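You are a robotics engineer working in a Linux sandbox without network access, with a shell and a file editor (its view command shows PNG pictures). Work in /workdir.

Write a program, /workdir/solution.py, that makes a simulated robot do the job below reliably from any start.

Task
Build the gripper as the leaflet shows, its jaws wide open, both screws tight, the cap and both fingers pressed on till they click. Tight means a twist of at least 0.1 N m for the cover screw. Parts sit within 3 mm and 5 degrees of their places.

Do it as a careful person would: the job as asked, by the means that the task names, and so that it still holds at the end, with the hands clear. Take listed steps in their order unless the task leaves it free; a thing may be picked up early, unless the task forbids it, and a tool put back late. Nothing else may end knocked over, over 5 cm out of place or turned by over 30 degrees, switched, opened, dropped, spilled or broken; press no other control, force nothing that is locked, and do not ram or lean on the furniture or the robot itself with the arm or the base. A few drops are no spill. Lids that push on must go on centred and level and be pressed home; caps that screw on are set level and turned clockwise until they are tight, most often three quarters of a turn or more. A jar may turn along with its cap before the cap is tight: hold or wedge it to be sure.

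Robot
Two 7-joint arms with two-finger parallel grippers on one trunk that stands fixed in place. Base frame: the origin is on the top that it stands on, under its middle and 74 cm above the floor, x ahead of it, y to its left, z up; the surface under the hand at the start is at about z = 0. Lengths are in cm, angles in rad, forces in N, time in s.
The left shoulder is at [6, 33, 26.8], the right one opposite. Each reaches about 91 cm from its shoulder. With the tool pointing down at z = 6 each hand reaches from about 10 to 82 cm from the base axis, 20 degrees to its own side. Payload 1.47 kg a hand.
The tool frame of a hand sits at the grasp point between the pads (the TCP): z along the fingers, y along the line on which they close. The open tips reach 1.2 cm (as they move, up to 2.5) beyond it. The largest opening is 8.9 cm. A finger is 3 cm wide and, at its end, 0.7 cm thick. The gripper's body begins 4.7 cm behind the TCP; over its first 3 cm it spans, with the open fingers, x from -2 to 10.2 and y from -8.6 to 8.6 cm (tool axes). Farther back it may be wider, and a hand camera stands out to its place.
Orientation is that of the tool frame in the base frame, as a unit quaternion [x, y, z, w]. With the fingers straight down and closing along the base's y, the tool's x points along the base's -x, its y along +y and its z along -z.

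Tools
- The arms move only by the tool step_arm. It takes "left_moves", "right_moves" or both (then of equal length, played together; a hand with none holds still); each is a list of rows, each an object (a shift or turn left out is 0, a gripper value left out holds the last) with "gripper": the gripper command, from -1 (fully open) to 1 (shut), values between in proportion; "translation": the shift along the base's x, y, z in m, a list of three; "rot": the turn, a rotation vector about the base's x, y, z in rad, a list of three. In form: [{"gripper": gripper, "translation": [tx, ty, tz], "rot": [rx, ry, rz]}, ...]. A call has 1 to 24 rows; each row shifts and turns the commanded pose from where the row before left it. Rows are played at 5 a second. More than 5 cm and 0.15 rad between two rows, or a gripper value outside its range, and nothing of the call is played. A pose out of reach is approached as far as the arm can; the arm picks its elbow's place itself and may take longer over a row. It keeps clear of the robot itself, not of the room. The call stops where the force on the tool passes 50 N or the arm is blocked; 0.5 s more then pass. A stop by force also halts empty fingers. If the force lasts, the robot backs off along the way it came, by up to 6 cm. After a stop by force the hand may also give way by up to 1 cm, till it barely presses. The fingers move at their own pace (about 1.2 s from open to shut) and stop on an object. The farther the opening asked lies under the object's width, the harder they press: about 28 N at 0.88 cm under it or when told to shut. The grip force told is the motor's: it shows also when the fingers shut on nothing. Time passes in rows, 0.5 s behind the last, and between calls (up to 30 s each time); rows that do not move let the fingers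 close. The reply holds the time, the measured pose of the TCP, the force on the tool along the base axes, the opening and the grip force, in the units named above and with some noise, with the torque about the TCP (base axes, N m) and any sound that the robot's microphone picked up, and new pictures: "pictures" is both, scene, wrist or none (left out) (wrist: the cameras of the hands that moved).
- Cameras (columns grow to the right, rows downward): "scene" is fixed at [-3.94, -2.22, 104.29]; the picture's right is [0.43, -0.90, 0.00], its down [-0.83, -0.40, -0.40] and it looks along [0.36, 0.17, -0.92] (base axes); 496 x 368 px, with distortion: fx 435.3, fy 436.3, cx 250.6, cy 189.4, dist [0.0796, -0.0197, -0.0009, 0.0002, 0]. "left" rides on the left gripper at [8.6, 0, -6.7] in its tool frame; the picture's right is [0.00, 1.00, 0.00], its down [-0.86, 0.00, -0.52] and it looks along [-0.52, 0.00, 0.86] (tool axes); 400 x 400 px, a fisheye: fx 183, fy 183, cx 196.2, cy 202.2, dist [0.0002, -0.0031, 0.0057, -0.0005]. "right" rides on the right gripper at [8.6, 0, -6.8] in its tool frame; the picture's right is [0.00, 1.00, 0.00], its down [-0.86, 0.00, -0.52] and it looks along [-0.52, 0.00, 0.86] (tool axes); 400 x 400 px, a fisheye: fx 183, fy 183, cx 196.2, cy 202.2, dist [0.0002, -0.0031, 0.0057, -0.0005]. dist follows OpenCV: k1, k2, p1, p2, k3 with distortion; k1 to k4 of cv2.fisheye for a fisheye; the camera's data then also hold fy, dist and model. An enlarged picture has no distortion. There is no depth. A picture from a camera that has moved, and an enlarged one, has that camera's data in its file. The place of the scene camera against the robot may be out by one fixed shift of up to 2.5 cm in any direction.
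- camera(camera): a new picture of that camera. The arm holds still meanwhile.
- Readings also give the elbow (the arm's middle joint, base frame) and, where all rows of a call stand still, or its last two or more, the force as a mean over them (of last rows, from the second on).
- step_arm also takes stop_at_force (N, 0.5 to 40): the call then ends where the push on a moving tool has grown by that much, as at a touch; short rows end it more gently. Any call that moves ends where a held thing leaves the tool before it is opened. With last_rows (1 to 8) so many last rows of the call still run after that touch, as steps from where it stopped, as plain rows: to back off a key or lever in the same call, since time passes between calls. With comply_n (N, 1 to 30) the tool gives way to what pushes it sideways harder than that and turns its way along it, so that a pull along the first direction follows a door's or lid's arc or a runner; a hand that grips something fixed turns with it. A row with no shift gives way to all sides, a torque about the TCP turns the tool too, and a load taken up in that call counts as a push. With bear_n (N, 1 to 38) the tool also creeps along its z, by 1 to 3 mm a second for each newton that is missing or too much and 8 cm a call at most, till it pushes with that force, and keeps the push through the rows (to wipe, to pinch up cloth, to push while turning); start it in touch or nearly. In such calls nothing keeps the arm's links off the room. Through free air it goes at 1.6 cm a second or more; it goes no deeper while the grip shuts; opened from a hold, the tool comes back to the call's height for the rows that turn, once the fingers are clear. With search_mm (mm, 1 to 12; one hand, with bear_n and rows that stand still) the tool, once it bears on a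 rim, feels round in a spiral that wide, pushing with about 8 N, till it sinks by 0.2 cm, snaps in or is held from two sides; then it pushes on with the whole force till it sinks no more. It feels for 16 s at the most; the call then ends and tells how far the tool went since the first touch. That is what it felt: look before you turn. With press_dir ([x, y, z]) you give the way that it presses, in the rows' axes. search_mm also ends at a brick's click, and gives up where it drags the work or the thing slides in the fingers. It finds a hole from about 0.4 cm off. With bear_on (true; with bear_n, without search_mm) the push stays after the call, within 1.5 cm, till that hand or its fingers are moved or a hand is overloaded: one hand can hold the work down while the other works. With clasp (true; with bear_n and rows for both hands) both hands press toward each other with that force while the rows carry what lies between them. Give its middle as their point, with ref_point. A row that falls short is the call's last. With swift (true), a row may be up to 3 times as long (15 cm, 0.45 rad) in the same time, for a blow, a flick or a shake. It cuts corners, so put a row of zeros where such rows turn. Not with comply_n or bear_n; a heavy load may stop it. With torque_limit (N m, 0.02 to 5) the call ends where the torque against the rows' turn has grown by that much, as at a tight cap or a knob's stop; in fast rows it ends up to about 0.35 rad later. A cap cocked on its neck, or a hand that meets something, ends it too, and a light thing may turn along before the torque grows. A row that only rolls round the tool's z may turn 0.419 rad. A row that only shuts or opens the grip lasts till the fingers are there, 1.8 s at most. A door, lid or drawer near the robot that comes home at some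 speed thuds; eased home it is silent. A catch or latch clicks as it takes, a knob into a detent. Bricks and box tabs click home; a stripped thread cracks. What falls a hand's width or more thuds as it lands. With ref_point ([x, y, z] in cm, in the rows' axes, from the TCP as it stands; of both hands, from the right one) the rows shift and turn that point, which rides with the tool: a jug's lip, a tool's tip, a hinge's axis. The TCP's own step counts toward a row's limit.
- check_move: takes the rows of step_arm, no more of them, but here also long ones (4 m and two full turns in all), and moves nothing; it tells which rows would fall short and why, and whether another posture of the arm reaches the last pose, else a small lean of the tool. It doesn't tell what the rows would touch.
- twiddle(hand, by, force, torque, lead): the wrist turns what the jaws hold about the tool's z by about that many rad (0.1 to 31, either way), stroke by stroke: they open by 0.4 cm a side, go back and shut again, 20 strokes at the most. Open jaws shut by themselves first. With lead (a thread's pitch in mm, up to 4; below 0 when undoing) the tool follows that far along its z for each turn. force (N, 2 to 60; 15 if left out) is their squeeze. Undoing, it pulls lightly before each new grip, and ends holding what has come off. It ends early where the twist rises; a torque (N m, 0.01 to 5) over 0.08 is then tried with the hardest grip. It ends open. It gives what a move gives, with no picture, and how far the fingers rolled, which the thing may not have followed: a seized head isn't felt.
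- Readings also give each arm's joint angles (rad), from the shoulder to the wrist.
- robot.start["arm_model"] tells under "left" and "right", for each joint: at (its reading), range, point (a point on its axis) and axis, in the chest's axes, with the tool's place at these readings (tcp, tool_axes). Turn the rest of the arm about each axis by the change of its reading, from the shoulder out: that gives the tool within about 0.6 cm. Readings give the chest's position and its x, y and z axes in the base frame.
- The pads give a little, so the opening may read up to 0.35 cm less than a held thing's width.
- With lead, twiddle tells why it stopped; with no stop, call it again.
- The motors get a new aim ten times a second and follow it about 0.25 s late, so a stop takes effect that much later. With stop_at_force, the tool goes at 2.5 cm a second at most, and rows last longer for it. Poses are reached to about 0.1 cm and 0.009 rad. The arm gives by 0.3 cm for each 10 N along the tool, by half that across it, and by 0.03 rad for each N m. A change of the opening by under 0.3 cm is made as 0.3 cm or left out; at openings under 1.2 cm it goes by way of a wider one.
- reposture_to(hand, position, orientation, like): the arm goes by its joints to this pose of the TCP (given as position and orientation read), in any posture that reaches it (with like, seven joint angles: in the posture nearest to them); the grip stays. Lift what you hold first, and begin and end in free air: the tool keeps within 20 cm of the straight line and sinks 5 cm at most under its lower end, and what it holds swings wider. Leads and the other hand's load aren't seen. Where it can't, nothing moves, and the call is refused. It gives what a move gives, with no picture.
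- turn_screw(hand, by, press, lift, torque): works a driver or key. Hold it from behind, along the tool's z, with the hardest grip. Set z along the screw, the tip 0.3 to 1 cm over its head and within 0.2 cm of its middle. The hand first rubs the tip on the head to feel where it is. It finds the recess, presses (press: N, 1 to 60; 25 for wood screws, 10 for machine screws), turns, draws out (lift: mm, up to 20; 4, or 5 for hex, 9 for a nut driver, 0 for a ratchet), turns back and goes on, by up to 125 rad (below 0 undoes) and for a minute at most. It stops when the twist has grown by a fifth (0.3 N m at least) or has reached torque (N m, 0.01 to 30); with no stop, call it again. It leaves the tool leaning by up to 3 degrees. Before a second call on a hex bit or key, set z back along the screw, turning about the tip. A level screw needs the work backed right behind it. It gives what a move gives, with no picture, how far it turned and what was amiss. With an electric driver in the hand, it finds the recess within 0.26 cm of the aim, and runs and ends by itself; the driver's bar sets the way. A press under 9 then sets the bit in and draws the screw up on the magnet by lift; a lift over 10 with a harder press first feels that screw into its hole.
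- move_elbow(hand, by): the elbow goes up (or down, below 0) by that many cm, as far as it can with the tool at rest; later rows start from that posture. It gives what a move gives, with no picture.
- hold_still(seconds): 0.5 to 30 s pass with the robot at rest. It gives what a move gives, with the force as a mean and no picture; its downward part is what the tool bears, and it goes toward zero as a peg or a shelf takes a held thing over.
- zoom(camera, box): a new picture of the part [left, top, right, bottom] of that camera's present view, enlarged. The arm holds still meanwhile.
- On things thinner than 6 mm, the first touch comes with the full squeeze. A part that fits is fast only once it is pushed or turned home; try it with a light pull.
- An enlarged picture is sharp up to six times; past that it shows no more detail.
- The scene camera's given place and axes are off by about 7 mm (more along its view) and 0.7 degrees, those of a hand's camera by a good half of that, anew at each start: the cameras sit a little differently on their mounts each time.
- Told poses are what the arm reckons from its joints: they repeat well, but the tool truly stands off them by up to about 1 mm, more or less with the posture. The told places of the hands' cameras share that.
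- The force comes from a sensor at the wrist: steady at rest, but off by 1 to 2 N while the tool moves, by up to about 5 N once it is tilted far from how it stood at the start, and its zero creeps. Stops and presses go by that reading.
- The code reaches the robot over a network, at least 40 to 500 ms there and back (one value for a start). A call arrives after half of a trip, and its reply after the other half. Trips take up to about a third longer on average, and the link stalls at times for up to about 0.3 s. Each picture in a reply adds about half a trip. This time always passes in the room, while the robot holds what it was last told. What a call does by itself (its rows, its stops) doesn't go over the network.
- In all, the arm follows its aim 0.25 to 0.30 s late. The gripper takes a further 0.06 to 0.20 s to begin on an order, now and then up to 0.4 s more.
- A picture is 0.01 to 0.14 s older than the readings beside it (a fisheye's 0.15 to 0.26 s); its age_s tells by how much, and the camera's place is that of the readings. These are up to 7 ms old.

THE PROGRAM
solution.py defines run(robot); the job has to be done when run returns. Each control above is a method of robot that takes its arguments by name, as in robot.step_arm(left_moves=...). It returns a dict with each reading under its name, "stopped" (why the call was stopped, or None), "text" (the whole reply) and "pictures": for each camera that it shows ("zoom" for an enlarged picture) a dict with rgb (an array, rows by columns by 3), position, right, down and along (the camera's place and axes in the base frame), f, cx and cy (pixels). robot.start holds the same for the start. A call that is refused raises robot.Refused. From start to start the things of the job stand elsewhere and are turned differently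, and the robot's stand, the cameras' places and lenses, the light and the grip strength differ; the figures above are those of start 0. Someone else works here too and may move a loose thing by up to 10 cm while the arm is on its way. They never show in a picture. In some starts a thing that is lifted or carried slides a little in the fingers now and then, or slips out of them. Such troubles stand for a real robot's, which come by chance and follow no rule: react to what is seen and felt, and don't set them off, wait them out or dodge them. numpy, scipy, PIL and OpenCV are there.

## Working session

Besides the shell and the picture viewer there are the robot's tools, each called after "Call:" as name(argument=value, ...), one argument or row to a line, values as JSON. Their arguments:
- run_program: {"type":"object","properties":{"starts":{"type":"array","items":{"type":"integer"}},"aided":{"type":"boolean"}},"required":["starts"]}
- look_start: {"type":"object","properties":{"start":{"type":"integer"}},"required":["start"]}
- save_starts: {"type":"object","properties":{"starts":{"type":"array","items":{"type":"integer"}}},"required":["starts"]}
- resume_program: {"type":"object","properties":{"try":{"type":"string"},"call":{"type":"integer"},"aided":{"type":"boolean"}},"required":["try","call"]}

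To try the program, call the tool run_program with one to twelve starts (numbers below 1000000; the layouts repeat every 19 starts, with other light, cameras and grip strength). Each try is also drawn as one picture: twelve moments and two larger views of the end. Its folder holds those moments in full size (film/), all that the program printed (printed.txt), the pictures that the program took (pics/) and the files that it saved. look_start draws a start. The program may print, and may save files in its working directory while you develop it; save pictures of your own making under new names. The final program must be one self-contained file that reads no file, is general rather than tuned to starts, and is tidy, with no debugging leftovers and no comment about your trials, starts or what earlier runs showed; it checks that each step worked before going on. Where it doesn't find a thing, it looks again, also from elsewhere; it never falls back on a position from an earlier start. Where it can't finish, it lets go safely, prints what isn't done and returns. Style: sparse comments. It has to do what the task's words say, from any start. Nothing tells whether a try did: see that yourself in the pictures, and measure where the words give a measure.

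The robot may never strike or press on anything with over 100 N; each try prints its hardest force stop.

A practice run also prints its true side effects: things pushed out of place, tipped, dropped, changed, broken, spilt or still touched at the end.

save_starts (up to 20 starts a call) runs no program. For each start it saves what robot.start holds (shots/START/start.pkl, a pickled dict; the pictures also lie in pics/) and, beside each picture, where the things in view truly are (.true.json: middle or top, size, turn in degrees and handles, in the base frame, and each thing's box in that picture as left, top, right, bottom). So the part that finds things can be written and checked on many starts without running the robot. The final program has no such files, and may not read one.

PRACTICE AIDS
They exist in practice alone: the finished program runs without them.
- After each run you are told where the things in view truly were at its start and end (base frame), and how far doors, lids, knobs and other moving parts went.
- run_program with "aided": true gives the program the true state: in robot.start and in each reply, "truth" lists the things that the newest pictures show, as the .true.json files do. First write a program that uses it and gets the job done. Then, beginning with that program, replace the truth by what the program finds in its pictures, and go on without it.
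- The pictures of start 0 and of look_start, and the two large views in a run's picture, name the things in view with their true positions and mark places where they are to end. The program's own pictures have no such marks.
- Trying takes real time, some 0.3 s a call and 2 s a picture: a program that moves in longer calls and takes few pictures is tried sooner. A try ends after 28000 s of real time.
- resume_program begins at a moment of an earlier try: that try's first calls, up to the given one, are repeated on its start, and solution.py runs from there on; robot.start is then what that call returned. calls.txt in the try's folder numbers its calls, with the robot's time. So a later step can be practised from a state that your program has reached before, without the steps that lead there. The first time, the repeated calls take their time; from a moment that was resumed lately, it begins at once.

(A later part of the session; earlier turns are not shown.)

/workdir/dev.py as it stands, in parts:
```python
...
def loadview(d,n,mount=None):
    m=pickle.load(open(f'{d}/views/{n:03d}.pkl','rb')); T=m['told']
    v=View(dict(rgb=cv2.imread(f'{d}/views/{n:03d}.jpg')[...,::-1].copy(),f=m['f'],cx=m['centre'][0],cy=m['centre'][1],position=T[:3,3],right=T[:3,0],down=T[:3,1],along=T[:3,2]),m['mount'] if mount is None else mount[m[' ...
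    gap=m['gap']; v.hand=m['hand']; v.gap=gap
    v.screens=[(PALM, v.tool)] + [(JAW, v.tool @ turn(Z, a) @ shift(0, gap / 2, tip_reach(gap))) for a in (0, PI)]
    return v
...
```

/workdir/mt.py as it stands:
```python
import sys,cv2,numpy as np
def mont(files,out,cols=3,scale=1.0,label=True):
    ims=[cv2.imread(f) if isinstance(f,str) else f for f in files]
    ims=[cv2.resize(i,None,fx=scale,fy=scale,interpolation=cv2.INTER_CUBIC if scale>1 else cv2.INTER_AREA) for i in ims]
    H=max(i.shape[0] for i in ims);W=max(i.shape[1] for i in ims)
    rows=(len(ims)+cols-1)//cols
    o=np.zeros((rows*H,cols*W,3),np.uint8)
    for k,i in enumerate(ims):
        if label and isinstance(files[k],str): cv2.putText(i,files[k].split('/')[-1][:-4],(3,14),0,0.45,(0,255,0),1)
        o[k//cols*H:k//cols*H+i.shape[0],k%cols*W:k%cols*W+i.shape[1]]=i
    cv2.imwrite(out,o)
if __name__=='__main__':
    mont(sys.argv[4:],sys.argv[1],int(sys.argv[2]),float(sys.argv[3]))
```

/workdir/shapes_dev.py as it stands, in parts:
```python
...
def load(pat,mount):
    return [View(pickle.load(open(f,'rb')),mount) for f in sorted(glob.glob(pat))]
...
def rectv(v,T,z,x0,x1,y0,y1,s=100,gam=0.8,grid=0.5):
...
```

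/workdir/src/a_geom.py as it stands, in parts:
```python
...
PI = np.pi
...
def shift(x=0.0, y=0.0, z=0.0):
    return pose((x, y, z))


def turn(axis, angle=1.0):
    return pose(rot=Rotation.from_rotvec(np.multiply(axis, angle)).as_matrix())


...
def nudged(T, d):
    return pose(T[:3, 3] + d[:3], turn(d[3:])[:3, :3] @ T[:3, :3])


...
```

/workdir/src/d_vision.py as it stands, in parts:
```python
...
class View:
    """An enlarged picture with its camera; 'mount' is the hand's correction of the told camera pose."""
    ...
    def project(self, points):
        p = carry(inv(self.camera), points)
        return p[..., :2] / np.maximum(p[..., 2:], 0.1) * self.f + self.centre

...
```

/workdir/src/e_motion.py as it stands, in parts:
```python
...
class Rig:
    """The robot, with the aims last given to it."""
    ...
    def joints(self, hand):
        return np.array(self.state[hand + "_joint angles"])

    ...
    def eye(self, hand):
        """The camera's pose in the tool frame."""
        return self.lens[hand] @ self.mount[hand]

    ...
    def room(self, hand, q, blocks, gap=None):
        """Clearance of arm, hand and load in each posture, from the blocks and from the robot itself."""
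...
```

View /workdir/v/a.png

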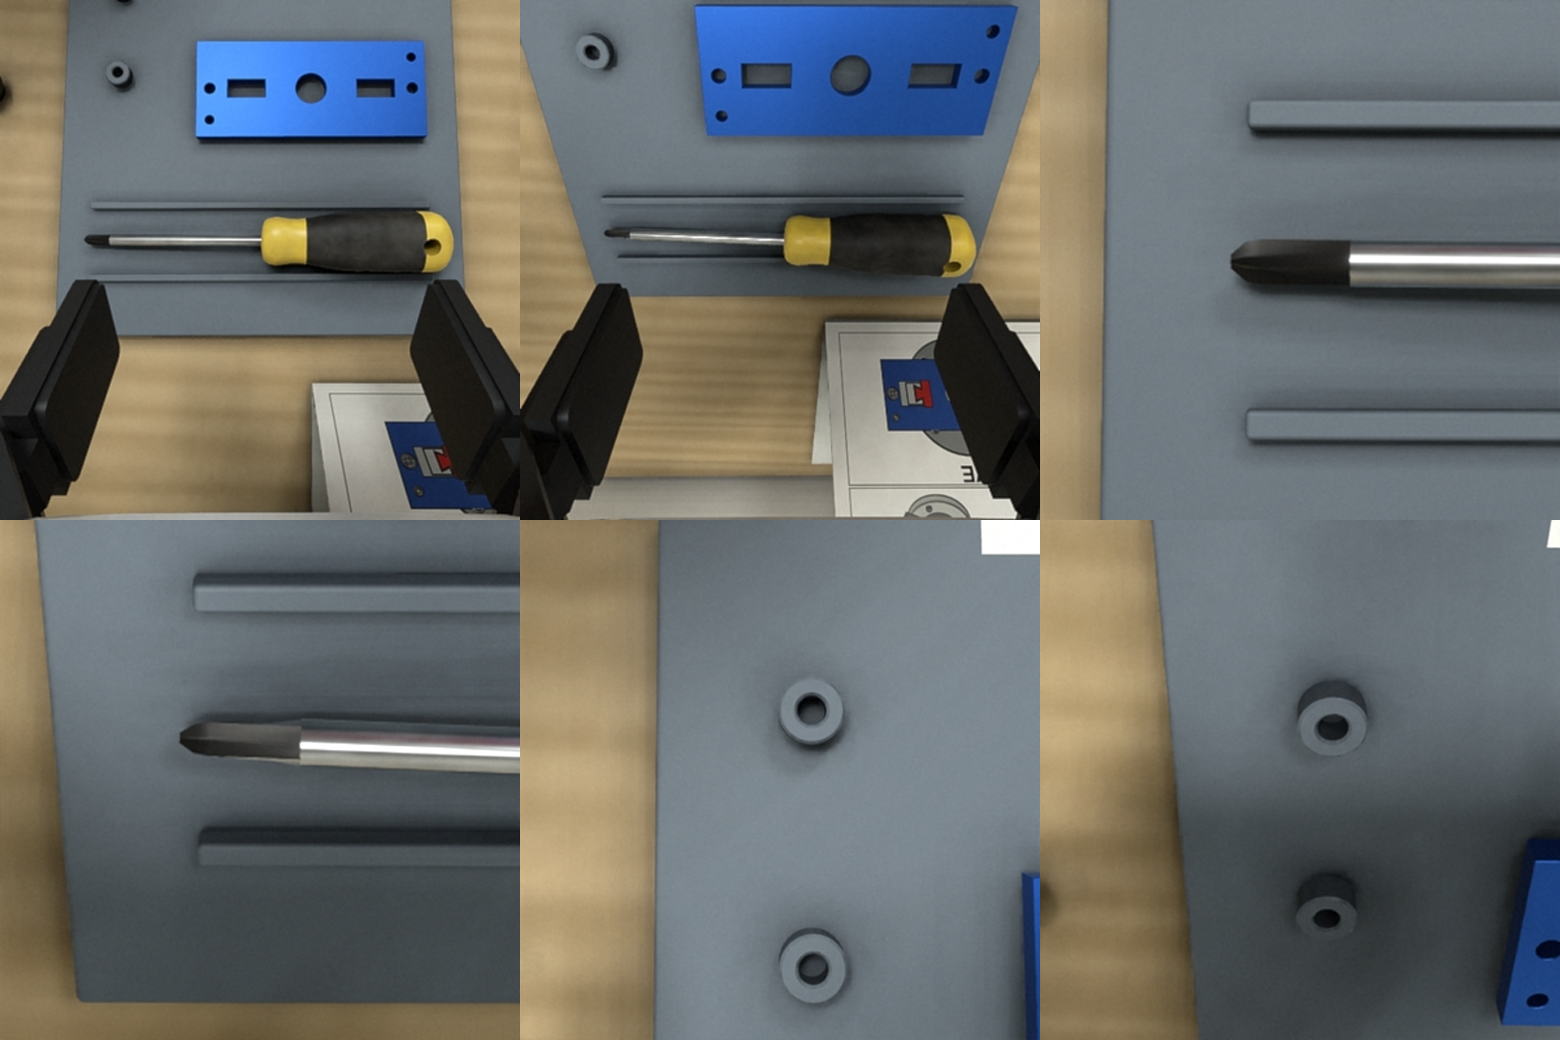

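Call:
run_program(
  starts=[0,2,6,8,10,12,14,17],
)

```text
start 0: the program ran to its end; ended at 80 s after 32 calls; force stops 0; side effects: none; picture: runs/011_start0/film.png
truly, at the start (base frame, cm): gripper body middle [32.1, 8.5, 4.4], turned -102.0 degrees; toothed slide middle [29.8, 42.0, 2.6], turned -90.0 degrees; red finger pad middle [44.1, 18.5, 1.6], turned -158.0 degrees; toothed slide middle [21.5, 38.0, 2.2], turned -11.0 degrees; red finger pad middle [63.6, 38.5, 1.6], turned 138.0 degrees; brass pinion middle [14.6, -6.0, 1.3], turned -56.0 degrees; blue slotted cover middle [35.3, -13.5, 1.3], turned -90.0 degrees; flanged bush middle [34.9, -33.5, 0.8], turned 73.0 degrees; gripper finger middle [30.0, 22.2, 1.1], turned -112.0 degrees; gripper finger middle [41.9, 31.9, 1.9], turned -12.0 degrees; yellow shaft cap middle [22.3, 2.4, 0.7], turned 144.0 degrees; cover screw middle [41.4, 5.0, 0.4], turned 129.0 degrees; cover screw middle [22.6, 6.4, 0.4], turned -37.0 degrees; gripper leaflet middle [62.3, 7.4, 13.3], turned -90.0 degrees; cross screwdriver middle [44.3, -16.5, 2.4], turned -90.0 degrees; jaw board middle [36.8, 36.5, 0.5], turned -90.0 degrees
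truly, at the end (base frame, cm): gripper body middle [32.1, 8.5, 4.4], turned -102.0 degrees; toothed slide middle [29.8, 42.0, 2.6], turned -90.0 degrees; red finger pad middle [44.1, 18.5, 1.6], turned -158.0 degrees; toothed slide middle [21.5, 38.0, 2.2], turned -11.0 degrees; red finger pad middle [63.6, 38.5, 1.6], turned 138.0 degrees; brass pinion middle [14.6, -6.0, 1.3], turned -56.0 degrees; blue slotted cover middle [35.3, -13.5, 1.3], turned -90.0 degrees; flanged bush middle [34.9, -33.5, 0.8], turned 73.0 degrees; gripper finger middle [30.0, 22.2, 1.1], turned -112.0 degrees; gripper finger middle [41.9, 31.9, 1.9], turned -12.0 degrees; yellow shaft cap middle [22.3, 2.4, 0.7], turned 144.0 degrees; cover screw middle [41.4, 5.0, 0.4], turned 129.0 degrees; cover screw middle [22.6, 6.4, 0.4], turned -37.0 degrees; gripper leaflet middle [62.3, 7.4, 13.3], turned -90.0 degrees; cross screwdriver middle [44.3, -16.5, 2.4], turned -90.0 degrees; cover board middle [36.8, -16.5, 0.9], turned -90.0 degrees

start 2: the program ran to its end; ended at 99 s after 68 calls; force stops 18, the hardest at 111 N; side effects: none; picture: runs/011_start2/film.png
truly, at the start (base frame, cm): gripper body middle [23.7, 8.4, 4.4], turned -92.0 degrees; toothed slide middle [20.1, 37.4, 2.6], turned -91.0 degrees; red finger pad middle [10.9, 10.1, 1.6], turned -5.0 degrees; toothed slide middle [19.1, 48.8, 1.7], turned -130.0 degrees; red finger pad middle [33.5, 13.7, 1.6], turned 63.0 degrees; brass pinion middle [29.0, -5.1, 1.3], turned -102.0 degrees; blue slotted cover middle [25.3, -18.5, 1.3], turned -90.0 degrees; flanged bush middle [34.2, 0.4, 0.8], turned 77.0 degrees; gripper finger middle [30.1, 25.7, 1.9], turned -126.0 degrees; gripper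 finger middle [39.7, 9.7, 1.0], turned -102.0 degrees; yellow shaft cap middle [12.2, -39.7, 0.7], turned -121.0 degrees; cover screw middle [22.2, -33.9, 0.8], turned -113.0 degrees; cover screw middle [22.2, -42.6, 0.4], turned -170.0 degrees; gripper leaflet middle [52.3, 5.0, 13.3], turned -90.0 degrees; jaw board middle [27.0, 31.8, 0.5], turned -91.0 degrees; cross screwdriver middle [34.3, -21.5, 2.4], turned -90.0 degrees
truly, at the end (base frame, cm): gripper body middle [23.7, 8.4, 4.4], turned -92.0 degrees; toothed slide middle [20.1, 37.4, 2.6], turned -91.0 degrees; red finger pad middle [10.9, 10.1, 1.6], turned -5.0 degrees; toothed slide middle [19.1, 48.8, 1.7], turned -130.0 degrees; red finger pad middle [33.5, 13.7, 1.6], turned 63.0 degrees; brass pinion middle [29.0, -5.1, 1.3], turned -102.0 degrees; blue slotted cover middle [25.3, -18.5, 1.3], turned -90.0 degrees; flanged bush middle [34.2, 0.4, 0.8], turned 77.0 degrees; gripper finger middle [30.1, 25.7, 1.9], turned -126.0 degrees; gripper finger middle [39.7, 9.7, 1.0], turned -102.0 degrees; yellow shaft cap middle [12.2, -39.7, 0.7], turned -121.0 degrees; cover screw middle [22.2, -33.9, 0.8], turned -113.0 degrees; cover screw middle [22.2, -42.6, 0.4], turned -170.0 degrees

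start 6: the program ran to its end; ended at 81 s after 47 calls; force stops 0; side effects: none; picture: runs/011_start6/film.png
truly, at the start (base frame, cm): gripper body middle [33.0, -0.3, 4.4], turned -99.0 degrees; toothed slide middle [28.0, 33.6, 2.6], turned -93.0 degrees; red finger pad middle [45.1, 29.2, 2.5], turned -134.0 degrees; toothed slide middle [44.4, -5.3, 1.7], turned 36.0 degrees; red finger pad middle [61.2, 32.8, 1.6], turned 131.0 degrees; brass pinion middle [45.9, 10.2, 1.3], turned 153.0 degrees; blue slotted cover middle [35.3, -23.5, 1.3], turned -90.0 degrees; flanged bush middle [34.9, -45.4, 0.8], turned -40.0 degrees; gripper finger middle [34.7, 41.1, 1.4], turned 87.0 degrees; gripper finger middle [18.6, 18.7, 1.0], turned 180.0 degrees; yellow shaft cap middle [53.2, -27.0, 0.7], turned 43.0 degrees; cover screw middle [21.0, -36.0, 0.4], turned 31.0 degrees; cover screw middle [22.6, -18.2, 0.8], turned -178.0 degrees; gripper leaflet middle [63.2, 2.6, 13.3], turned -90.0 degrees; cross screwdriver middle [44.3, -26.5, 2.4], turned -90.0 degrees; cover board middle [36.8, -26.5, 0.9], turned -90.0 degrees
truly, at the end (base frame, cm): gripper body middle [33.0, -0.3, 4.4], turned -99.0 degrees; toothed slide middle [28.0, 33.6, 2.6], turned -93.0 degrees; red finger pad middle [45.1, 29.2, 2.5], turned -134.0 degrees; toothed slide middle [44.4, -5.3, 1.7], turned 36.0 degrees; red finger pad middle [61.2, 32.8, 1.6], turned 131.0 degrees; brass pinion middle [45.9, 10.2, 1.3], turned 153.0 degrees; blue slotted cover middle [35.3, -23.5, 1.3], turned -90.0 degrees; flanged bush middle [34.9, -45.4, 0.8], turned -40.0 degrees; gripper finger middle [34.7, 41.1, 1.4], turned 87.0 degrees; gripper finger middle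 [18.6, 18.7, 1.0], turned 180.0 degrees; yellow shaft cap middle [53.2, -27.0, 0.7], turned 43.0 degrees; cover screw middle [21.0, -36.0, 0.4], turned 31.0 degrees; cover screw middle [22.6, -18.2, 0.8], turned -178.0 degrees; red hose plug middle [14.7, 69.2, 1.6], turned 0.0 degrees

start 8: the program ran to its end; ended at 69 s after 51 calls; force stops 0; side effects: none; picture: runs/011_start8/film.png
truly, at the start (base frame, cm): gripper body middle [37.5, -22.3, 4.4], turned -92.0 degrees; toothed slide middle [29.8, 12.0, 2.6], turned -90.0 degrees; red finger pad middle [38.8, -11.8, 1.6], turned -134.0 degrees; toothed slide middle [11.3, 2.1, 1.7], turned 87.0 degrees; red finger pad middle [37.4, 18.4, 2.5], turned -71.0 degrees; brass pinion middle [22.9, -54.5, 1.9], turned -114.0 degrees; blue slotted cover middle [35.3, -43.5, 1.3], turned -90.0 degrees; flanged bush middle [39.9, -54.0, 1.7], turned 99.0 degrees; gripper finger middle [19.9, -15.0, 1.0], turned 145.0 degrees; gripper finger middle [21.1, -4.6, 1.0], turned -118.0 degrees; yellow shaft cap middle [20.4, -62.4, 0.7], turned 114.0 degrees; cover screw middle [28.6, -27.3, 0.4], turned -17.0 degrees; cover screw middle [15.9, -55.6, 0.4], turned 64.0 degrees; jaw board middle [36.8, 6.5, 0.5], turned -90.0 degrees; gripper leaflet middle [61.5, -20.7, 13.3], turned -90.0 degrees; cover board middle [36.8, -46.5, 0.9], turned -90.0 degrees
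truly, at the end (base frame, cm): gripper body middle [37.5, -22.3, 4.4], turned -92.0 degrees; toothed slide middle [29.8, 12.0, 2.6], turned -90.0 degrees; red finger pad middle [38.8, -11.8, 1.6], turned -134.0 degrees; toothed slide middle [11.3, 2.1, 1.7], turned 87.0 degrees; red finger pad middle [37.4, 18.4, 2.5], turned -71.0 degrees; brass pinion middle [22.9, -54.5, 1.9], turned -114.0 degrees; blue slotted cover middle [35.3, -43.5, 1.3], turned -90.0 degrees; flanged bush middle [39.9, -54.0, 1.7], turned 99.0 degrees; gripper finger middle [19.9, -15.0, 1.0], turned 145.0 degrees; gripper finger middle [21.1, -4.6, 1.0], turned -118.0 degrees; yellow shaft cap middle [20.4, -62.4, 0.7], turned 114.0 degrees; cover screw middle [28.6, -27.3, 0.4], turned -17.0 degrees; cover screw middle [15.9, -55.6, 0.4], turned 64.0 degrees; hose chart middle [46.7, 72.0, 13.3], turned -90.0 degrees; air test panel middle [26.3, 72.0, 2.1], turned -90.0 degrees; cover board middle [36.8, -46.5, 0.9], turned -90.0 degrees

start 10: the program ran to its end; ended at 56 s after 47 calls; force stops 0; side effects: none; picture: runs/011_start10/film.png
truly, at the start (base frame, cm): gripper body middle [30.4, -2.3, 4.4], turned -93.0 degrees; toothed slide middle [27.5, 32.5, 2.6], turned -89.0 degrees; red finger pad middle [13.8, 18.8, 1.6], turned 46.0 degrees; toothed slide middle [24.3, 46.0, 1.7], turned -67.0 degrees; red finger pad middle [39.6, 36.5, 2.5], turned -107.0 degrees; brass pinion middle [35.7, 8.5, 1.3], turned 86.0 degrees; blue slotted cover middle [35.6, -22.9, 1.3], turned -90.0 degrees; flanged bush middle [14.0, -41.6, 0.8], turned 16.0 degrees; gripper finger middle [25.7, 25.0, 1.9], turned -51.0 degrees; gripper finger middle [19.1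, 18.9, 1.1], turned -169.0 degrees; yellow shaft cap middle [40.0, 0.6, 0.7], turned -131.0 degrees; cover screw middle [24.6, -46.4, 0.4], turned -147.0 degrees; cover screw middle [5.1, -17.1, 0.4], turned 158.0 degrees; jaw board middle [34.6, 27.1, 0.5], turned -89.0 degrees; cross screwdriver middle [44.6, -25.8, 2.4], turned -90.0 degrees; cover board middle [37.1, -25.9, 0.9], turned -90.0 degrees
truly, at the end (base frame, cm): gripper body middle [30.4, -2.3, 4.4], turned -93.0 degrees; toothed slide middle [27.5, 32.5, 2.6], turned -89.0 degrees; red finger pad middle [13.8, 18.8, 1.6], turned 46.0 degrees; toothed slide middle [24.3, 46.0, 1.7], turned -67.0 degrees; red finger pad middle [39.6, 36.5, 2.5], turned -107.0 degrees; brass pinion middle [35.7, 8.5, 1.3], turned 86.0 degrees; blue slotted cover middle [35.6, -22.9, 1.3], turned -90.0 degrees; flanged bush middle [14.0, -41.6, 0.8], turned 16.0 degrees; gripper finger middle [25.7, 25.0, 1.9], turned -51.0 degrees; gripper finger middle [19.1, 18.9, 1.1], turned -169.0 degrees; yellow shaft cap middle [40.0, 0.6, 0.7], turned -131.0 degrees; cover screw middle [5.1, -17.1, 0.4], turned 158.0 degrees; green hose plug middle [10.6, 69.2, 1.6], turned 0.0 degrees; red hose plug middle [14.7, 69.2, 1.6], turned 0.0 degrees

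start 12: the program ran to its end; ended at 68 s after 49 calls; force stops 0; side effects: none; picture: runs/011_start12/film.png
truly, at the start (base frame, cm): gripper body middle [35.5, 13.6, 4.4], turned -83.0 degrees; toothed slide middle [26.4, 40.9, 2.6], turned -89.0 degrees; red finger pad middle [39.1, 50.8, 1.6], turned -109.0 degrees; toothed slide middle [34.4, 29.1, 2.6], turned -167.0 degrees; red finger pad middle [20.8, 14.7, 1.6], turned -59.0 degrees; brass pinion middle [18.3, -30.0, 1.3], turned 99.0 degrees; blue slotted cover middle [35.3, -13.5, 1.3], turned -90.0 degrees; flanged bush middle [21.2, -20.2, 0.8], turned -76.0 degrees; gripper finger middle [34.0, 45.1, 1.9], turned 76.0 degrees; gripper finger middle [40.9, 27.9, 1.9], turned 93.0 degrees; yellow shaft cap middle [11.8, -6.1, 0.7], turned 26.0 degrees; cover screw middle [20.9, 7.0, 0.4], turned 91.0 degrees; cover screw middle [40.0, -33.7, 0.4], turned 67.0 degrees; cross screwdriver middle [44.3, -16.5, 2.4], turned -90.0 degrees; cover board middle [36.8, -16.5, 0.9], turned -90.0 degrees; jaw board middle [33.5, 35.5, 0.5], turned -89.0 degrees
truly, at the end (base frame, cm): gripper body middle [35.5, 13.6, 4.4], turned -83.0 degrees; toothed slide middle [26.4, 40.9, 2.6], turned -89.0 degrees; red finger pad middle [39.1, 50.8, 1.6], turned -109.0 degrees; toothed slide middle [34.4, 29.1, 2.6], turned -167.0 degrees; red finger pad middle [20.8, 14.7, 1.6], turned -59.0 degrees; brass pinion middle [18.3, -30.0, 1.3], turned 99.0 degrees; blue slotted cover middle [35.3, -13.5, 1.3], turned -90.0 degrees; flanged bush middle [21.2, -20.2, 0.8], turned -76.0 degrees; gripper finger middle [34.0, 45.1, 1.9], turned 76.0 degrees; gripper finger middle [40.9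, 27.9, 1.9], turned 93.0 degrees; yellow shaft cap middle [11.8, -6.1, 0.7], turned 26.0 degrees; cover screw middle [20.9, 7.0, 0.4], turned 91.0 degrees; cover screw middle [40.0, -33.7, 0.4], turned 67.0 degrees

start 14: the program ran to its end; ended at 80 s after 57 calls; force stops 0; side effects: none; picture: runs/011_start14/film.png
truly, at the start (base frame, cm): gripper body middle [31.7, 7.9, 4.4], turned -101.0 degrees; toothed slide middle [24.8, 42.0, 2.6], turned -90.0 degrees; red finger pad middle [36.5, 53.1, 1.6], turned -59.0 degrees; toothed slide middle [52.0, 38.2, 1.7], turned -24.0 degrees; red finger pad middle [36.5, 34.1, 2.5], turned -77.0 degrees; brass pinion middle [3.8, -8.9, 1.3], turned -123.0 degrees; blue slotted cover middle [30.6, -14.9, 1.3], turned -86.0 degrees; flanged bush middle [11.7, -0.5, 0.8], turned -148.0 degrees; gripper finger middle [34.4, 22.0, 1.0], turned -146.0 degrees; gripper finger middle [15.5, 1.1, 1.0], turned 1.0 degrees; yellow shaft cap middle [24.7, -31.2, 1.2], turned -114.0 degrees; cover screw middle [45.1, 3.4, 0.4], turned 7.0 degrees; cover screw middle [20.7, 7.5, 0.4], turned 57.0 degrees; cross screwdriver middle [39.7, -17.3, 2.4], turned -86.0 degrees; cover board middle [32.3, -17.8, 0.9], turned -86.0 degrees; jaw board middle [31.8, 36.5, 0.5], turned -90.0 degrees
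truly, at the end (base frame, cm): gripper body middle [31.7, 7.9, 4.4], turned -101.0 degrees; toothed slide middle [24.8, 42.0, 2.6], turned -90.0 degrees; red finger pad middle [36.5, 53.1, 1.6], turned -59.0 degrees; toothed slide middle [52.0, 38.2, 1.7], turned -24.0 degrees; red finger pad middle [36.5, 34.1, 2.5], turned -77.0 degrees; brass pinion middle [3.8, -8.9, 1.3], turned -123.0 degrees; blue slotted cover middle [30.6, -14.9, 1.3], turned -86.0 degrees; flanged bush middle [11.7, -0.5, 0.8], turned -148.0 degrees; gripper finger middle [34.4, 22.0, 1.0], turned -146.0 degrees; gripper finger middle [15.5, 1.1, 1.0], turned 1.0 degrees; yellow shaft cap middle [24.7, -31.2, 1.2], turned -114.0 degrees; cover screw middle [45.1, 3.4, 0.4], turned 7.0 degrees; cover screw middle [20.7, 7.5, 0.4], turned 57.0 degrees

start 17: the program ran to its end; ended at 63 s after 48 calls; force stops 0; side effects: none; picture: runs/011_start17/film.png
truly, at the start (base frame, cm): gripper body middle [32.1, 3.2, 4.4], turned -95.0 degrees; toothed slide middle [27.2, 33.1, 2.6], turned -92.0 degrees; red finger pad middle [46.4, 36.4, 2.5], turned 108.0 degrees; toothed slide middle [22.0, -8.9, 1.7], turned 101.0 degrees; red finger pad middle [29.7, 17.6, 2.5], turned 175.0 degrees; brass pinion middle [29.7, -8.5, 1.3], turned 91.0 degrees; blue slotted cover middle [35.3, -23.5, 1.3], turned -90.0 degrees; flanged bush middle [42.4, -10.2, 0.8], turned -107.0 degrees; gripper finger middle [50.2, 34.8, 1.0], turned -5.0 degrees; gripper finger middle [37.4, 19.8, 1.9], turned -55.0 degrees; yellow shaft cap middle [36.5, -13.7, 1.2], turned 66.0 degrees; cover screw middle [12.2, -41.8, 0.4], turned 79.0 degrees; cover screw middle [19.1, -16.5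, 0.4], turned -140.0 degrees; cross screwdriver middle [44.3, -26.5, 2.4], turned -90.0 degrees; cover board middle [36.8, -26.5, 0.9], turned -90.0 degrees; gripper leaflet middle [62.5, 1.4, 13.3], turned -92.0 degrees
truly, at the end (base frame, cm): gripper body middle [32.1, 3.2, 4.4], turned -95.0 degrees; toothed slide middle [27.2, 33.1, 2.6], turned -92.0 degrees; red finger pad middle [46.4, 36.4, 2.5], turned 108.0 degrees; toothed slide middle [22.0, -8.9, 1.7], turned 101.0 degrees; red finger pad middle [29.7, 17.6, 2.5], turned 175.0 degrees; brass pinion middle [29.7, -8.5, 1.3], turned 91.0 degrees; blue slotted cover middle [35.3, -23.5, 1.3], turned -90.0 degrees; flanged bush middle [42.4, -10.2, 0.8], turned -107.0 degrees; gripper finger middle [50.2, 34.8, 1.0], turned -5.0 degrees; gripper finger middle [37.4, 19.8, 1.9], turned -55.0 degrees; yellow shaft cap middle [36.5, -13.7, 1.2], turned 66.0 degrees; cover screw middle [12.2, -41.8, 0.4], turned 79.0 degrees; cover screw middle [19.1, -16.5, 0.4], turned -140.0 degrees; green hose plug middle [10.6, 69.2, 1.6], turned 0.0 degrees; red hose plug middle [14.7, 69.2, 1.6], turned 0.0 degrees
```

```bash
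cd /workdir && head -40 runs/011_start2/trace.txt | cut -c1-220; grep -n -i "force" runs/011_start2/calls.txt | head -5 | cut -c1-300
```

```text
   0 travel left 0.01 [-0.07  0.04  0.04 -0.    0.    0.  ] 2.30 None
   0 park True [ 0.38 -0.56 -0.84  1.77 -0.42  1.75 -2.71]
   0 plan [ 59. -11.   0.] 9 [(np.float64(4.71238898038469), 0.1)]
   0 travel right 0.13 [ 2.12 -2.43 -0.85  0.01  0.09 -0.05] 4.70 stopped (right hand): the force on the tool passed its limit at 61 N (the readings are from after the stop); the commanded pose is now the measured one
   0 travel right 0.06 [ 0.01 -0.02  0.03 -0.   -0.   -0.  ] 7.30 None
   0 travel right 0.08 [-0.02 -0.05  0.   -0.    0.    0.  ] 9.30 None
   1 plan [ 36. -11.   0.] 12 [(np.float64(3.141592653589793), 0.1)]
   1 travel right 0.02 [0.04 0.   0.05 0.   0.   0.  ] 11.40 None
   2 plan [ 13. -11.   0.] 10 [(np.float64(3.141592653589793), 0.1)]
   2 travel right 0.01 [-0.01  0.02 -0.03 -0.    0.   -0.01] 13.50 None
   3 plan [ 13. -34.   0.] 5 [(np.float64(0.0), 0.1)]
   3 travel right 0.06 [-0.04  0.02  0.02 -0.   -0.    0.  ] 16.00 None
   4 plan [ 36. -34.   0.] 11 [(np.float64(1.5707963267948966), 0.1)]
   4 travel right 0.02 [-0.05 -0.03 -0.01  0.   -0.    0.  ] 18.60 None
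   5 plan [ 59. -34.   0.] 11 [(np.float64(1.5707963267948966), 0.1)]
   5 travel right 0.09 [ 2.45 -0.2  -1.09 -0.01  0.01 -0.  ] 21.00 stopped (right hand): the force on the tool passed its limit at 50 N (the readings are from after the stop); the commanded pose is now the measured one
   5 travel right 0.05 [-0.02  0.01  0.   -0.   -0.    0.  ] 22.90 None
   5 travel right 0.05 [ 0.04 -0.01 -0.04  0.    0.   -0.  ] 24.80 None
   6 plan [ 59. -57.   0.] 9 [(np.float64(3.141592653589793), 0.1)]
   6 travel right 0.46 [ -0.54 -19.04  -0.04   0.02   0.03  -0.02] 26.50 stopped (right hand): the force on the tool passed its limit at 50 N (the readings are from after the stop); the commanded pose is now the measured
   6 travel right 0.50 [ 1.31 -7.55 -0.28  0.09  0.1  -0.61] 27.90 stopped (right hand): the force on the tool passed its limit at 50 N (the readings are from after the stop); the commanded pose is now the measured one
   6 travel right 0.75 [ 3.11 -7.78  0.82 -0.02  0.28  0.52] 29.40 stopped (right hand): the force on the tool passed its limit at 59 N (the readings are from after the stop); the commanded pose is now the measured one
   6 travel right 1.12 [  6.73 -15.12  -0.79   0.15   0.36  -0.16] 30.70 stopped (right hand): the force on the tool passed its limit at 70 N (the readings are from after the stop); the commanded pose is now the measured
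   6 travel right 0.52 [  2.22 -10.5    0.42   0.22   0.12  -0.72] 32.00 stopped (right hand): the force on the tool passed its limit at 53 N (the readings are from after the stop); the commanded pose is now the measured
   6 travel right 0.13 [ 0.31  0.31 -0.72 -0.02  0.07 -0.02] 33.90 None
   6 travel right 0.72 [-0.45 -3.18 -0.81  0.03  0.2   0.64] 35.20 stopped (right hand): the force on the tool passed its limit at 50 N (the readings are from after the stop); the commanded pose is now the measured one
   6 plan [ 36. -57.   0.] 12 [(np.float64(3.141592653589793), 0.1)]
   6 travel right 0.02 [ 0.03  0.    0.02 -0.   -0.    0.  ] 37.20 None
   7 plan [ 13. -57.   0.] 11 [(np.float64(3.141592653589793), 0.1)]
   7 travel right 0.02 [ 0.04  0.    0.06  0.    0.   -0.  ] 39.40 None
   8 travel right 0.02 [-0.   -0.   -0.03 -0.   -0.   -0.  ] 41.40 None
   8 travel right 0.01 [-0.02 -0.02  0.   -0.   -0.01 -0.  ] 43.20 None
   8 park True [ 0.25 -0.49 -0.79  1.77 -0.35  1.73 -2.77]
   8 plan [59. 11.  0.] 9 [(np.float64(1.5707963267948966), 0.1)]
   8 travel left 0.01 [-0.17  0.21  0.05 -0.   -0.    0.  ] 45.00 None
   8 travel left 0.20 [  2.01 -10.51  -5.06  -0.13   0.14   0.08] 46.50 stopped (left hand): the force on the tool passed its limit at 111 N (the readings are from after the stop); the commanded pose is now the measured 
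   8 travel left 0.60 [ 0.04 -3.53 -1.75 -0.03  0.    0.48] 48.10 stopped (left hand): the force on the tool passed its limit at 50 N (the readings are from after the stop); the commanded pose is now the measured one
   8 travel left 0.30 [ 1.52 -0.16  0.09  0.03  0.11  0.3 ] 50.00 stopped (left hand): the force on the tool passed its limit at 62 N (the readings are from after the stop); the commanded pose is now the measured one
   8 travel left 0.04 [-0.04 -0.03  0.    0.    0.    0.  ] 53.00 None
   8 travel left 0.09 [-0.01 -0.05  0.02 -0.   -0.    0.  ] 55.30 None
```

View /workdir/runs/011_start2/film.png

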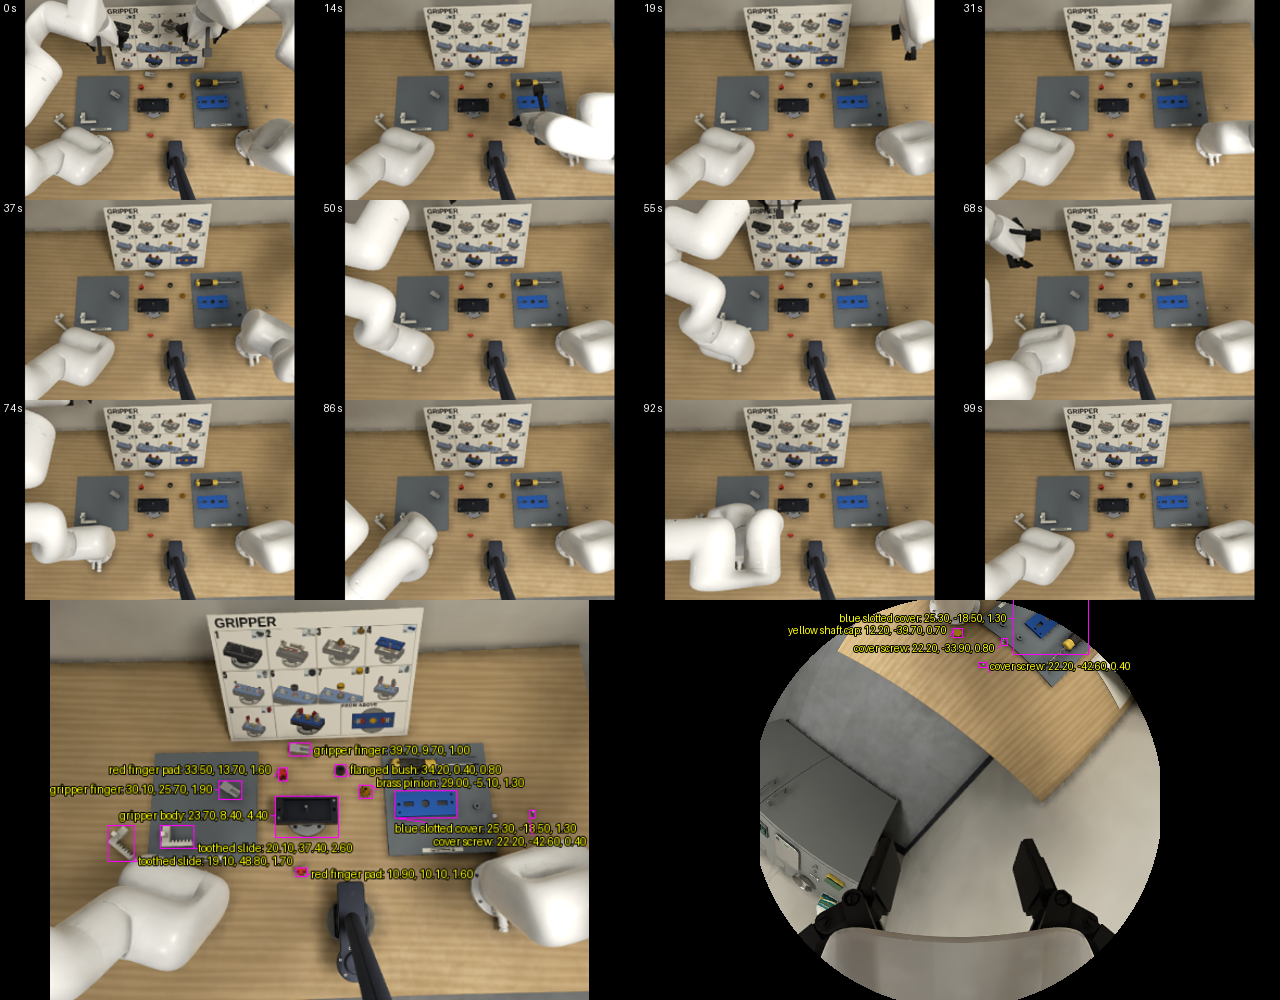

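```bash
cd /workdir
cat >> dev.py <<'E'
def loadall(d,mount=None): return [loadview(d,int(os.path.basename(f)[:3]),mount) for f in sorted(glob.glob(d+'/views/*.pkl'))]
def mosaic(views,s=4,z=0):
    xs=np.arange(80,-8,-1/s); ys=np.arange(80,-80,-1/s); YY,XX=np.meshgrid(ys,xs); P=np.dstack([XX,YY,0*XX+z])
    best=np.full(XX.shape,1e9); out=np.zeros(XX.shape+(3,),np.uint8)
    for v in views:
        uv=v.project(P).astype(np.float32); d=np.abs(uv-200).max(2); m=(d<best)&(d<200); best[m]=d[m]
        out[m]=cv2.remap(cv2.GaussianBlur(v.rgb,(0,0),0.3*12/s)[...,::-1],uv,None,cv2.INTER_LINEAR)[m]
    return out
E
python3 - <<'E'
from dev import *
mont([mosaic(loadall(f'runs/011_start{i}')) for i in (0,2,6,8,10,12,14,17)],'v/a.png',3,1)
for i in range(19):
    s=pickle.load(open(f'shots/{i}/start.pkl','rb')); print(i,s['left_position'],s['right_position'],s['chest position'])
E
```

```text
0 [44.67, 40.77, 31.54] [46.19, 2.72, 26.45] [-0.01, 0.0, 26.79]
1 [31.43, 23.4, 37.09] [37.83, -10.18, 36.35] [-0.01, -0.0, 26.8]
2 [39.81, 23.58, 29.39] [38.17, -8.82, 35.0] [-0.02, 0.02, 26.8]
3 [44.78, 32.75, 26.21] [37.48, -11.37, 31.49] [0.01, 0.0, 26.8]
4 [38.73, 5.61, 32.75] [42.55, -27.65, 30.26] [-0.01, 0.0, 26.81]
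5 [43.62, 15.65, 26.4] [42.48, -18.3, 27.71] [-0.0, -0.01, 26.8]
6 [38.59, 6.46, 32.51] [34.12, -19.22, 36.49] [0.01, -0.01, 26.79]
7 [36.18, 28.78, 34.34] [46.11, -3.71, 34.59] [0.01, 0.01, 26.79]
8 [38.58, -7.06, 32.52] [18.64, -70.97, 28.98] [0.01, 0.01, 26.81]
9 [42.58, 18.1, 26.36] [35.67, -16.11, 33.21] [0.0, 0.01, 26.8]
10 [39.62, 23.95, 32.46] [37.77, -10.17, 35.36] [0.01, -0.01, 26.79]
11 [43.71, 15.09, 27.77] [41.33, -20.8, 30.36] [0.01, -0.01, 26.8]
12 [41.79, 27.57, 27.28] [44.38, -13.11, 26.07] [0.01, -0.01, 26.8]
13 [42.75, 47.23, 28.77] [46.24, -0.49, 35.48] [0.01, -0.0, 26.8]
14 [44.84, 39.41, 31.77] [38.27, -8.28, 32.15] [0.0, -0.02, 26.78]
15 [40.67, 35.03, 30.49] [45.29, -9.49, 27.27] [-0.02, 0.0, 26.8]
16 [36.88, 27.89, 37.07] [38.18, -8.8, 28.89] [0.0, 0.01, 26.79]
17 [38.6, 6.71, 34.83] [43.95, -30.97, 28.08] [0.02, -0.01, 26.81]
18 [37.31, 27.34, 30.44] [37.74, -10.4, 30.59] [0.01, 0.0, 26.81]
```

View /workdir/v/a.png

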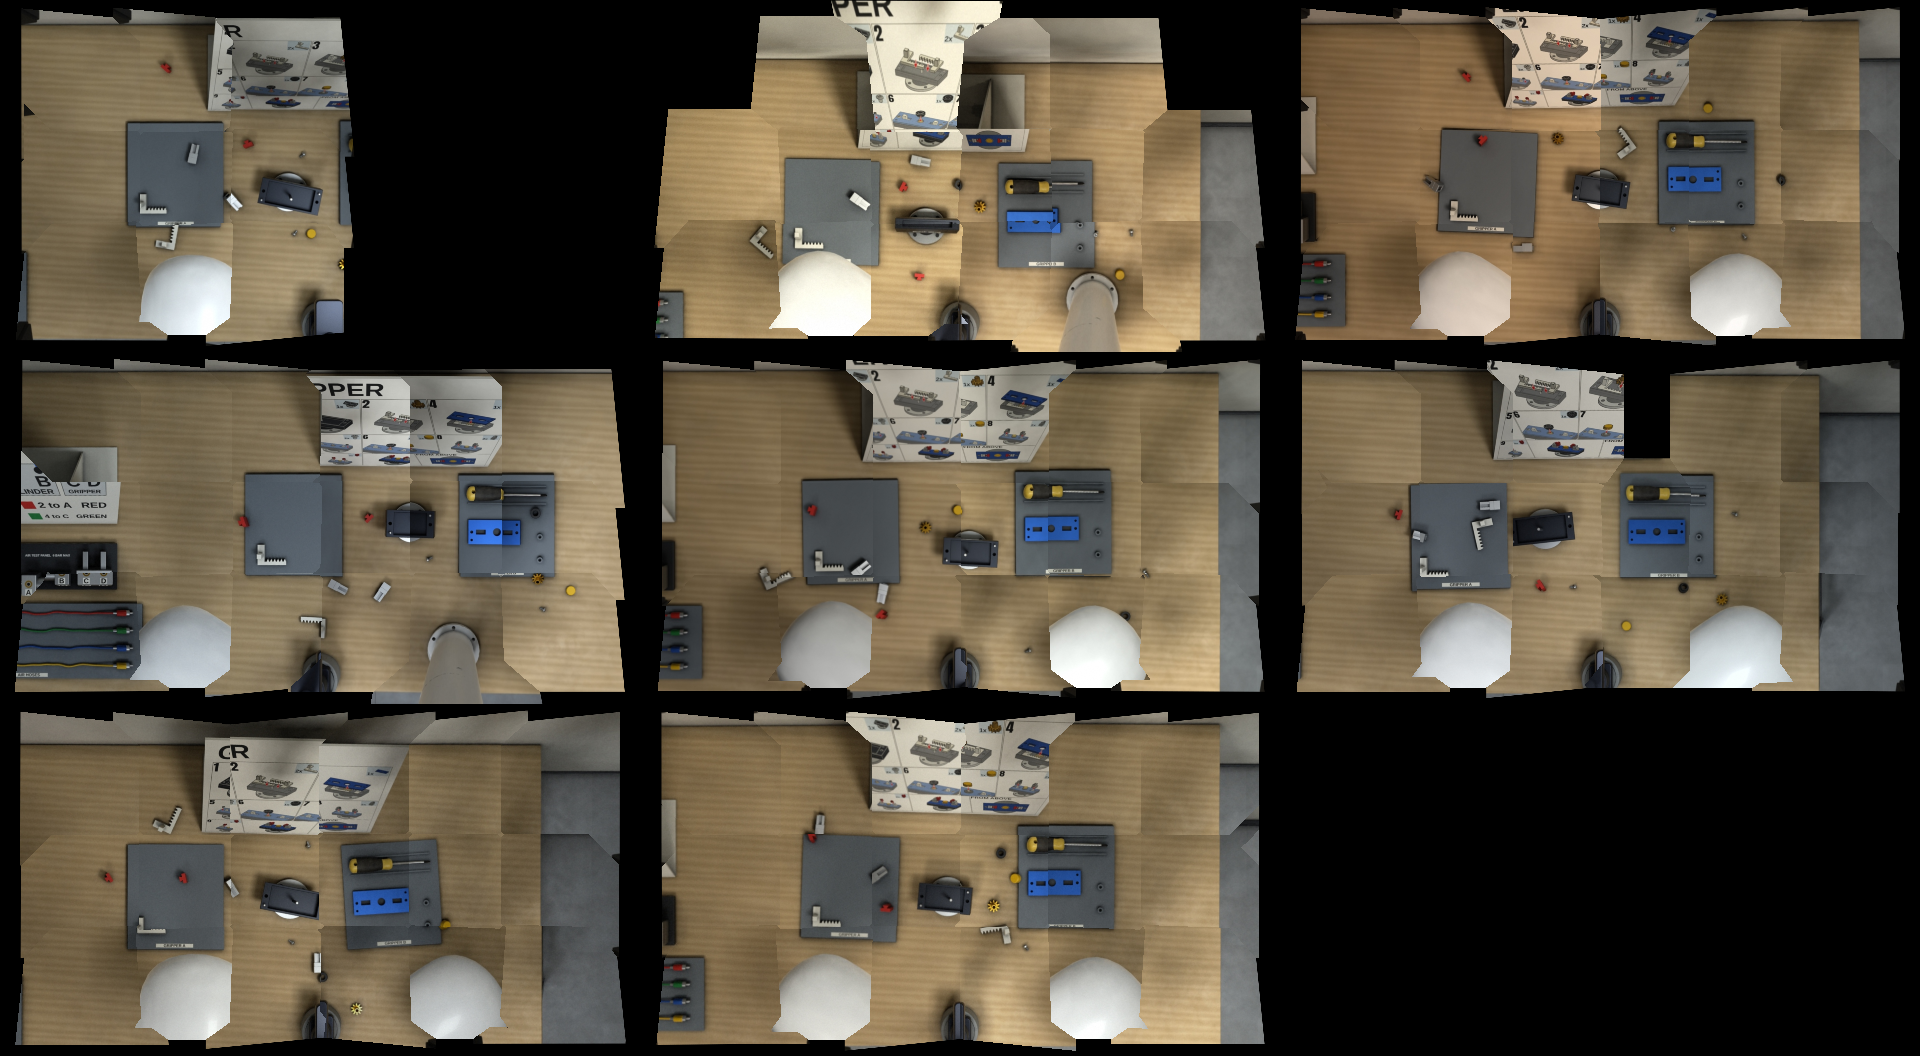

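```bash
cd /workdir && head -14 runs/011_start0/trace.txt | cut -c1-200; grep -h refused runs/011_start*/trace.txt | cut -c1-150 | head -20; python3 - <<'E'
from dev import *
class R: pass
r=R(); r.start=pickle.load(open('shots/0/start.pkl','rb'))
rig=Rig(r)
blocks=[(shift(70,0,13),np.array([24,100,13.]),False),(shift(40,0,4),np.array([60,100,5.]),False)]
print(rig.room('right',rig.joints('right')[None],blocks))
E
```

```text
   0 travel left 0.05 [ 0.03 -0.02  0.   -0.   -0.   -0.  ] 2.00 None
   0 park True [-2.16 -0.58  0.85  1.77  0.43  1.76  2.73]
   0 plan [ 59. -11.   0.] 9 [(np.float64(4.71238898038469), 0.1)]
   0 plan [ 36. -11.   0.] 12 [(np.float64(0.0), 0.1)]
   0 plan [ 13. -11.   0.] 9 [(np.float64(0.0), 0.1)]
   0 plan [ 13. -34.   0.] 5 [(np.float64(0.0), 0.1)]
   0 plan [ 36. -34.   0.] 11 [(np.float64(4.71238898038469), 0.1)]
   0 plan [ 59. -34.   0.] 11 [(np.float64(4.71238898038469), 0.1)]
   0 plan [ 59. -57.   0.] 9 [(np.float64(4.71238898038469), 0.1)]
   0 plan [ 36. -57.   0.] 12 [(np.float64(4.71238898038469), 0.1)]
   0 plan [ 13. -57.   0.] 11 [(np.float64(3.141592653589793), 0.1)]
   0 park False [ 0.59  0.21  0.15  1.68 -0.03  1.26 -2.39]
   0 plan [59. 11.  0.] 5 [(np.float64(3.141592653589793), 0.1)]
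   0 travel left 0.03 [-0.01  0.01  0.03  0.   -0.   -0.  ] 30.30 None
[-0.776]
```

```bash
cd /workdir && python3 - <<'E'
from shapes_dev import *
M=nudged(np.eye(4),np.array([-0.27,-0.19,-0.81,0,0,0]))
try:
    M=np.load('runs/008_start0/Mr.npy')
except Exception as e: print(e)
print(M)
L=lambda n:View(pickle.load(open(f'runs/006_start0/{n}.pkl','rb')),M)
B=shift(36.8,-16.5,0)@turn(Z,-PI/2)
a=rectv(L('driver0'),B,2.4,-12.5,12.5,4.5,10.5,70,0.7,1)
b=rectv(L('driver0'),B,1.3,-12.5,12.5,4.5,10.5,70,0.7,1)
c=rectv(L('driver1'),B,1.3,-12.5,12.5,4.5,10.5,70,0.7,1)
d=np.hstack([rectv(L('holder0'),B,1.8,5,12.5,-9,-1,70,0.7,1),rectv(L('holder1'),B,1.8,5,12.5,-9,-1,70,0.7,1),rectv(L('tip0'),B,2.3,5,15,3.5,11.5,70,0.7,1)])
cv2.imwrite('v/a.png',np.vstack([a,b,c,d[:,:a.shape[1]]]))
E
```

```text
[[ 1.     0.001  0.004 -0.27 ]
 [-0.001  1.     0.001 -0.187]
 [-0.004 -0.001  1.    -0.812]
 [ 0.     0.     0.     1.   ]]
```

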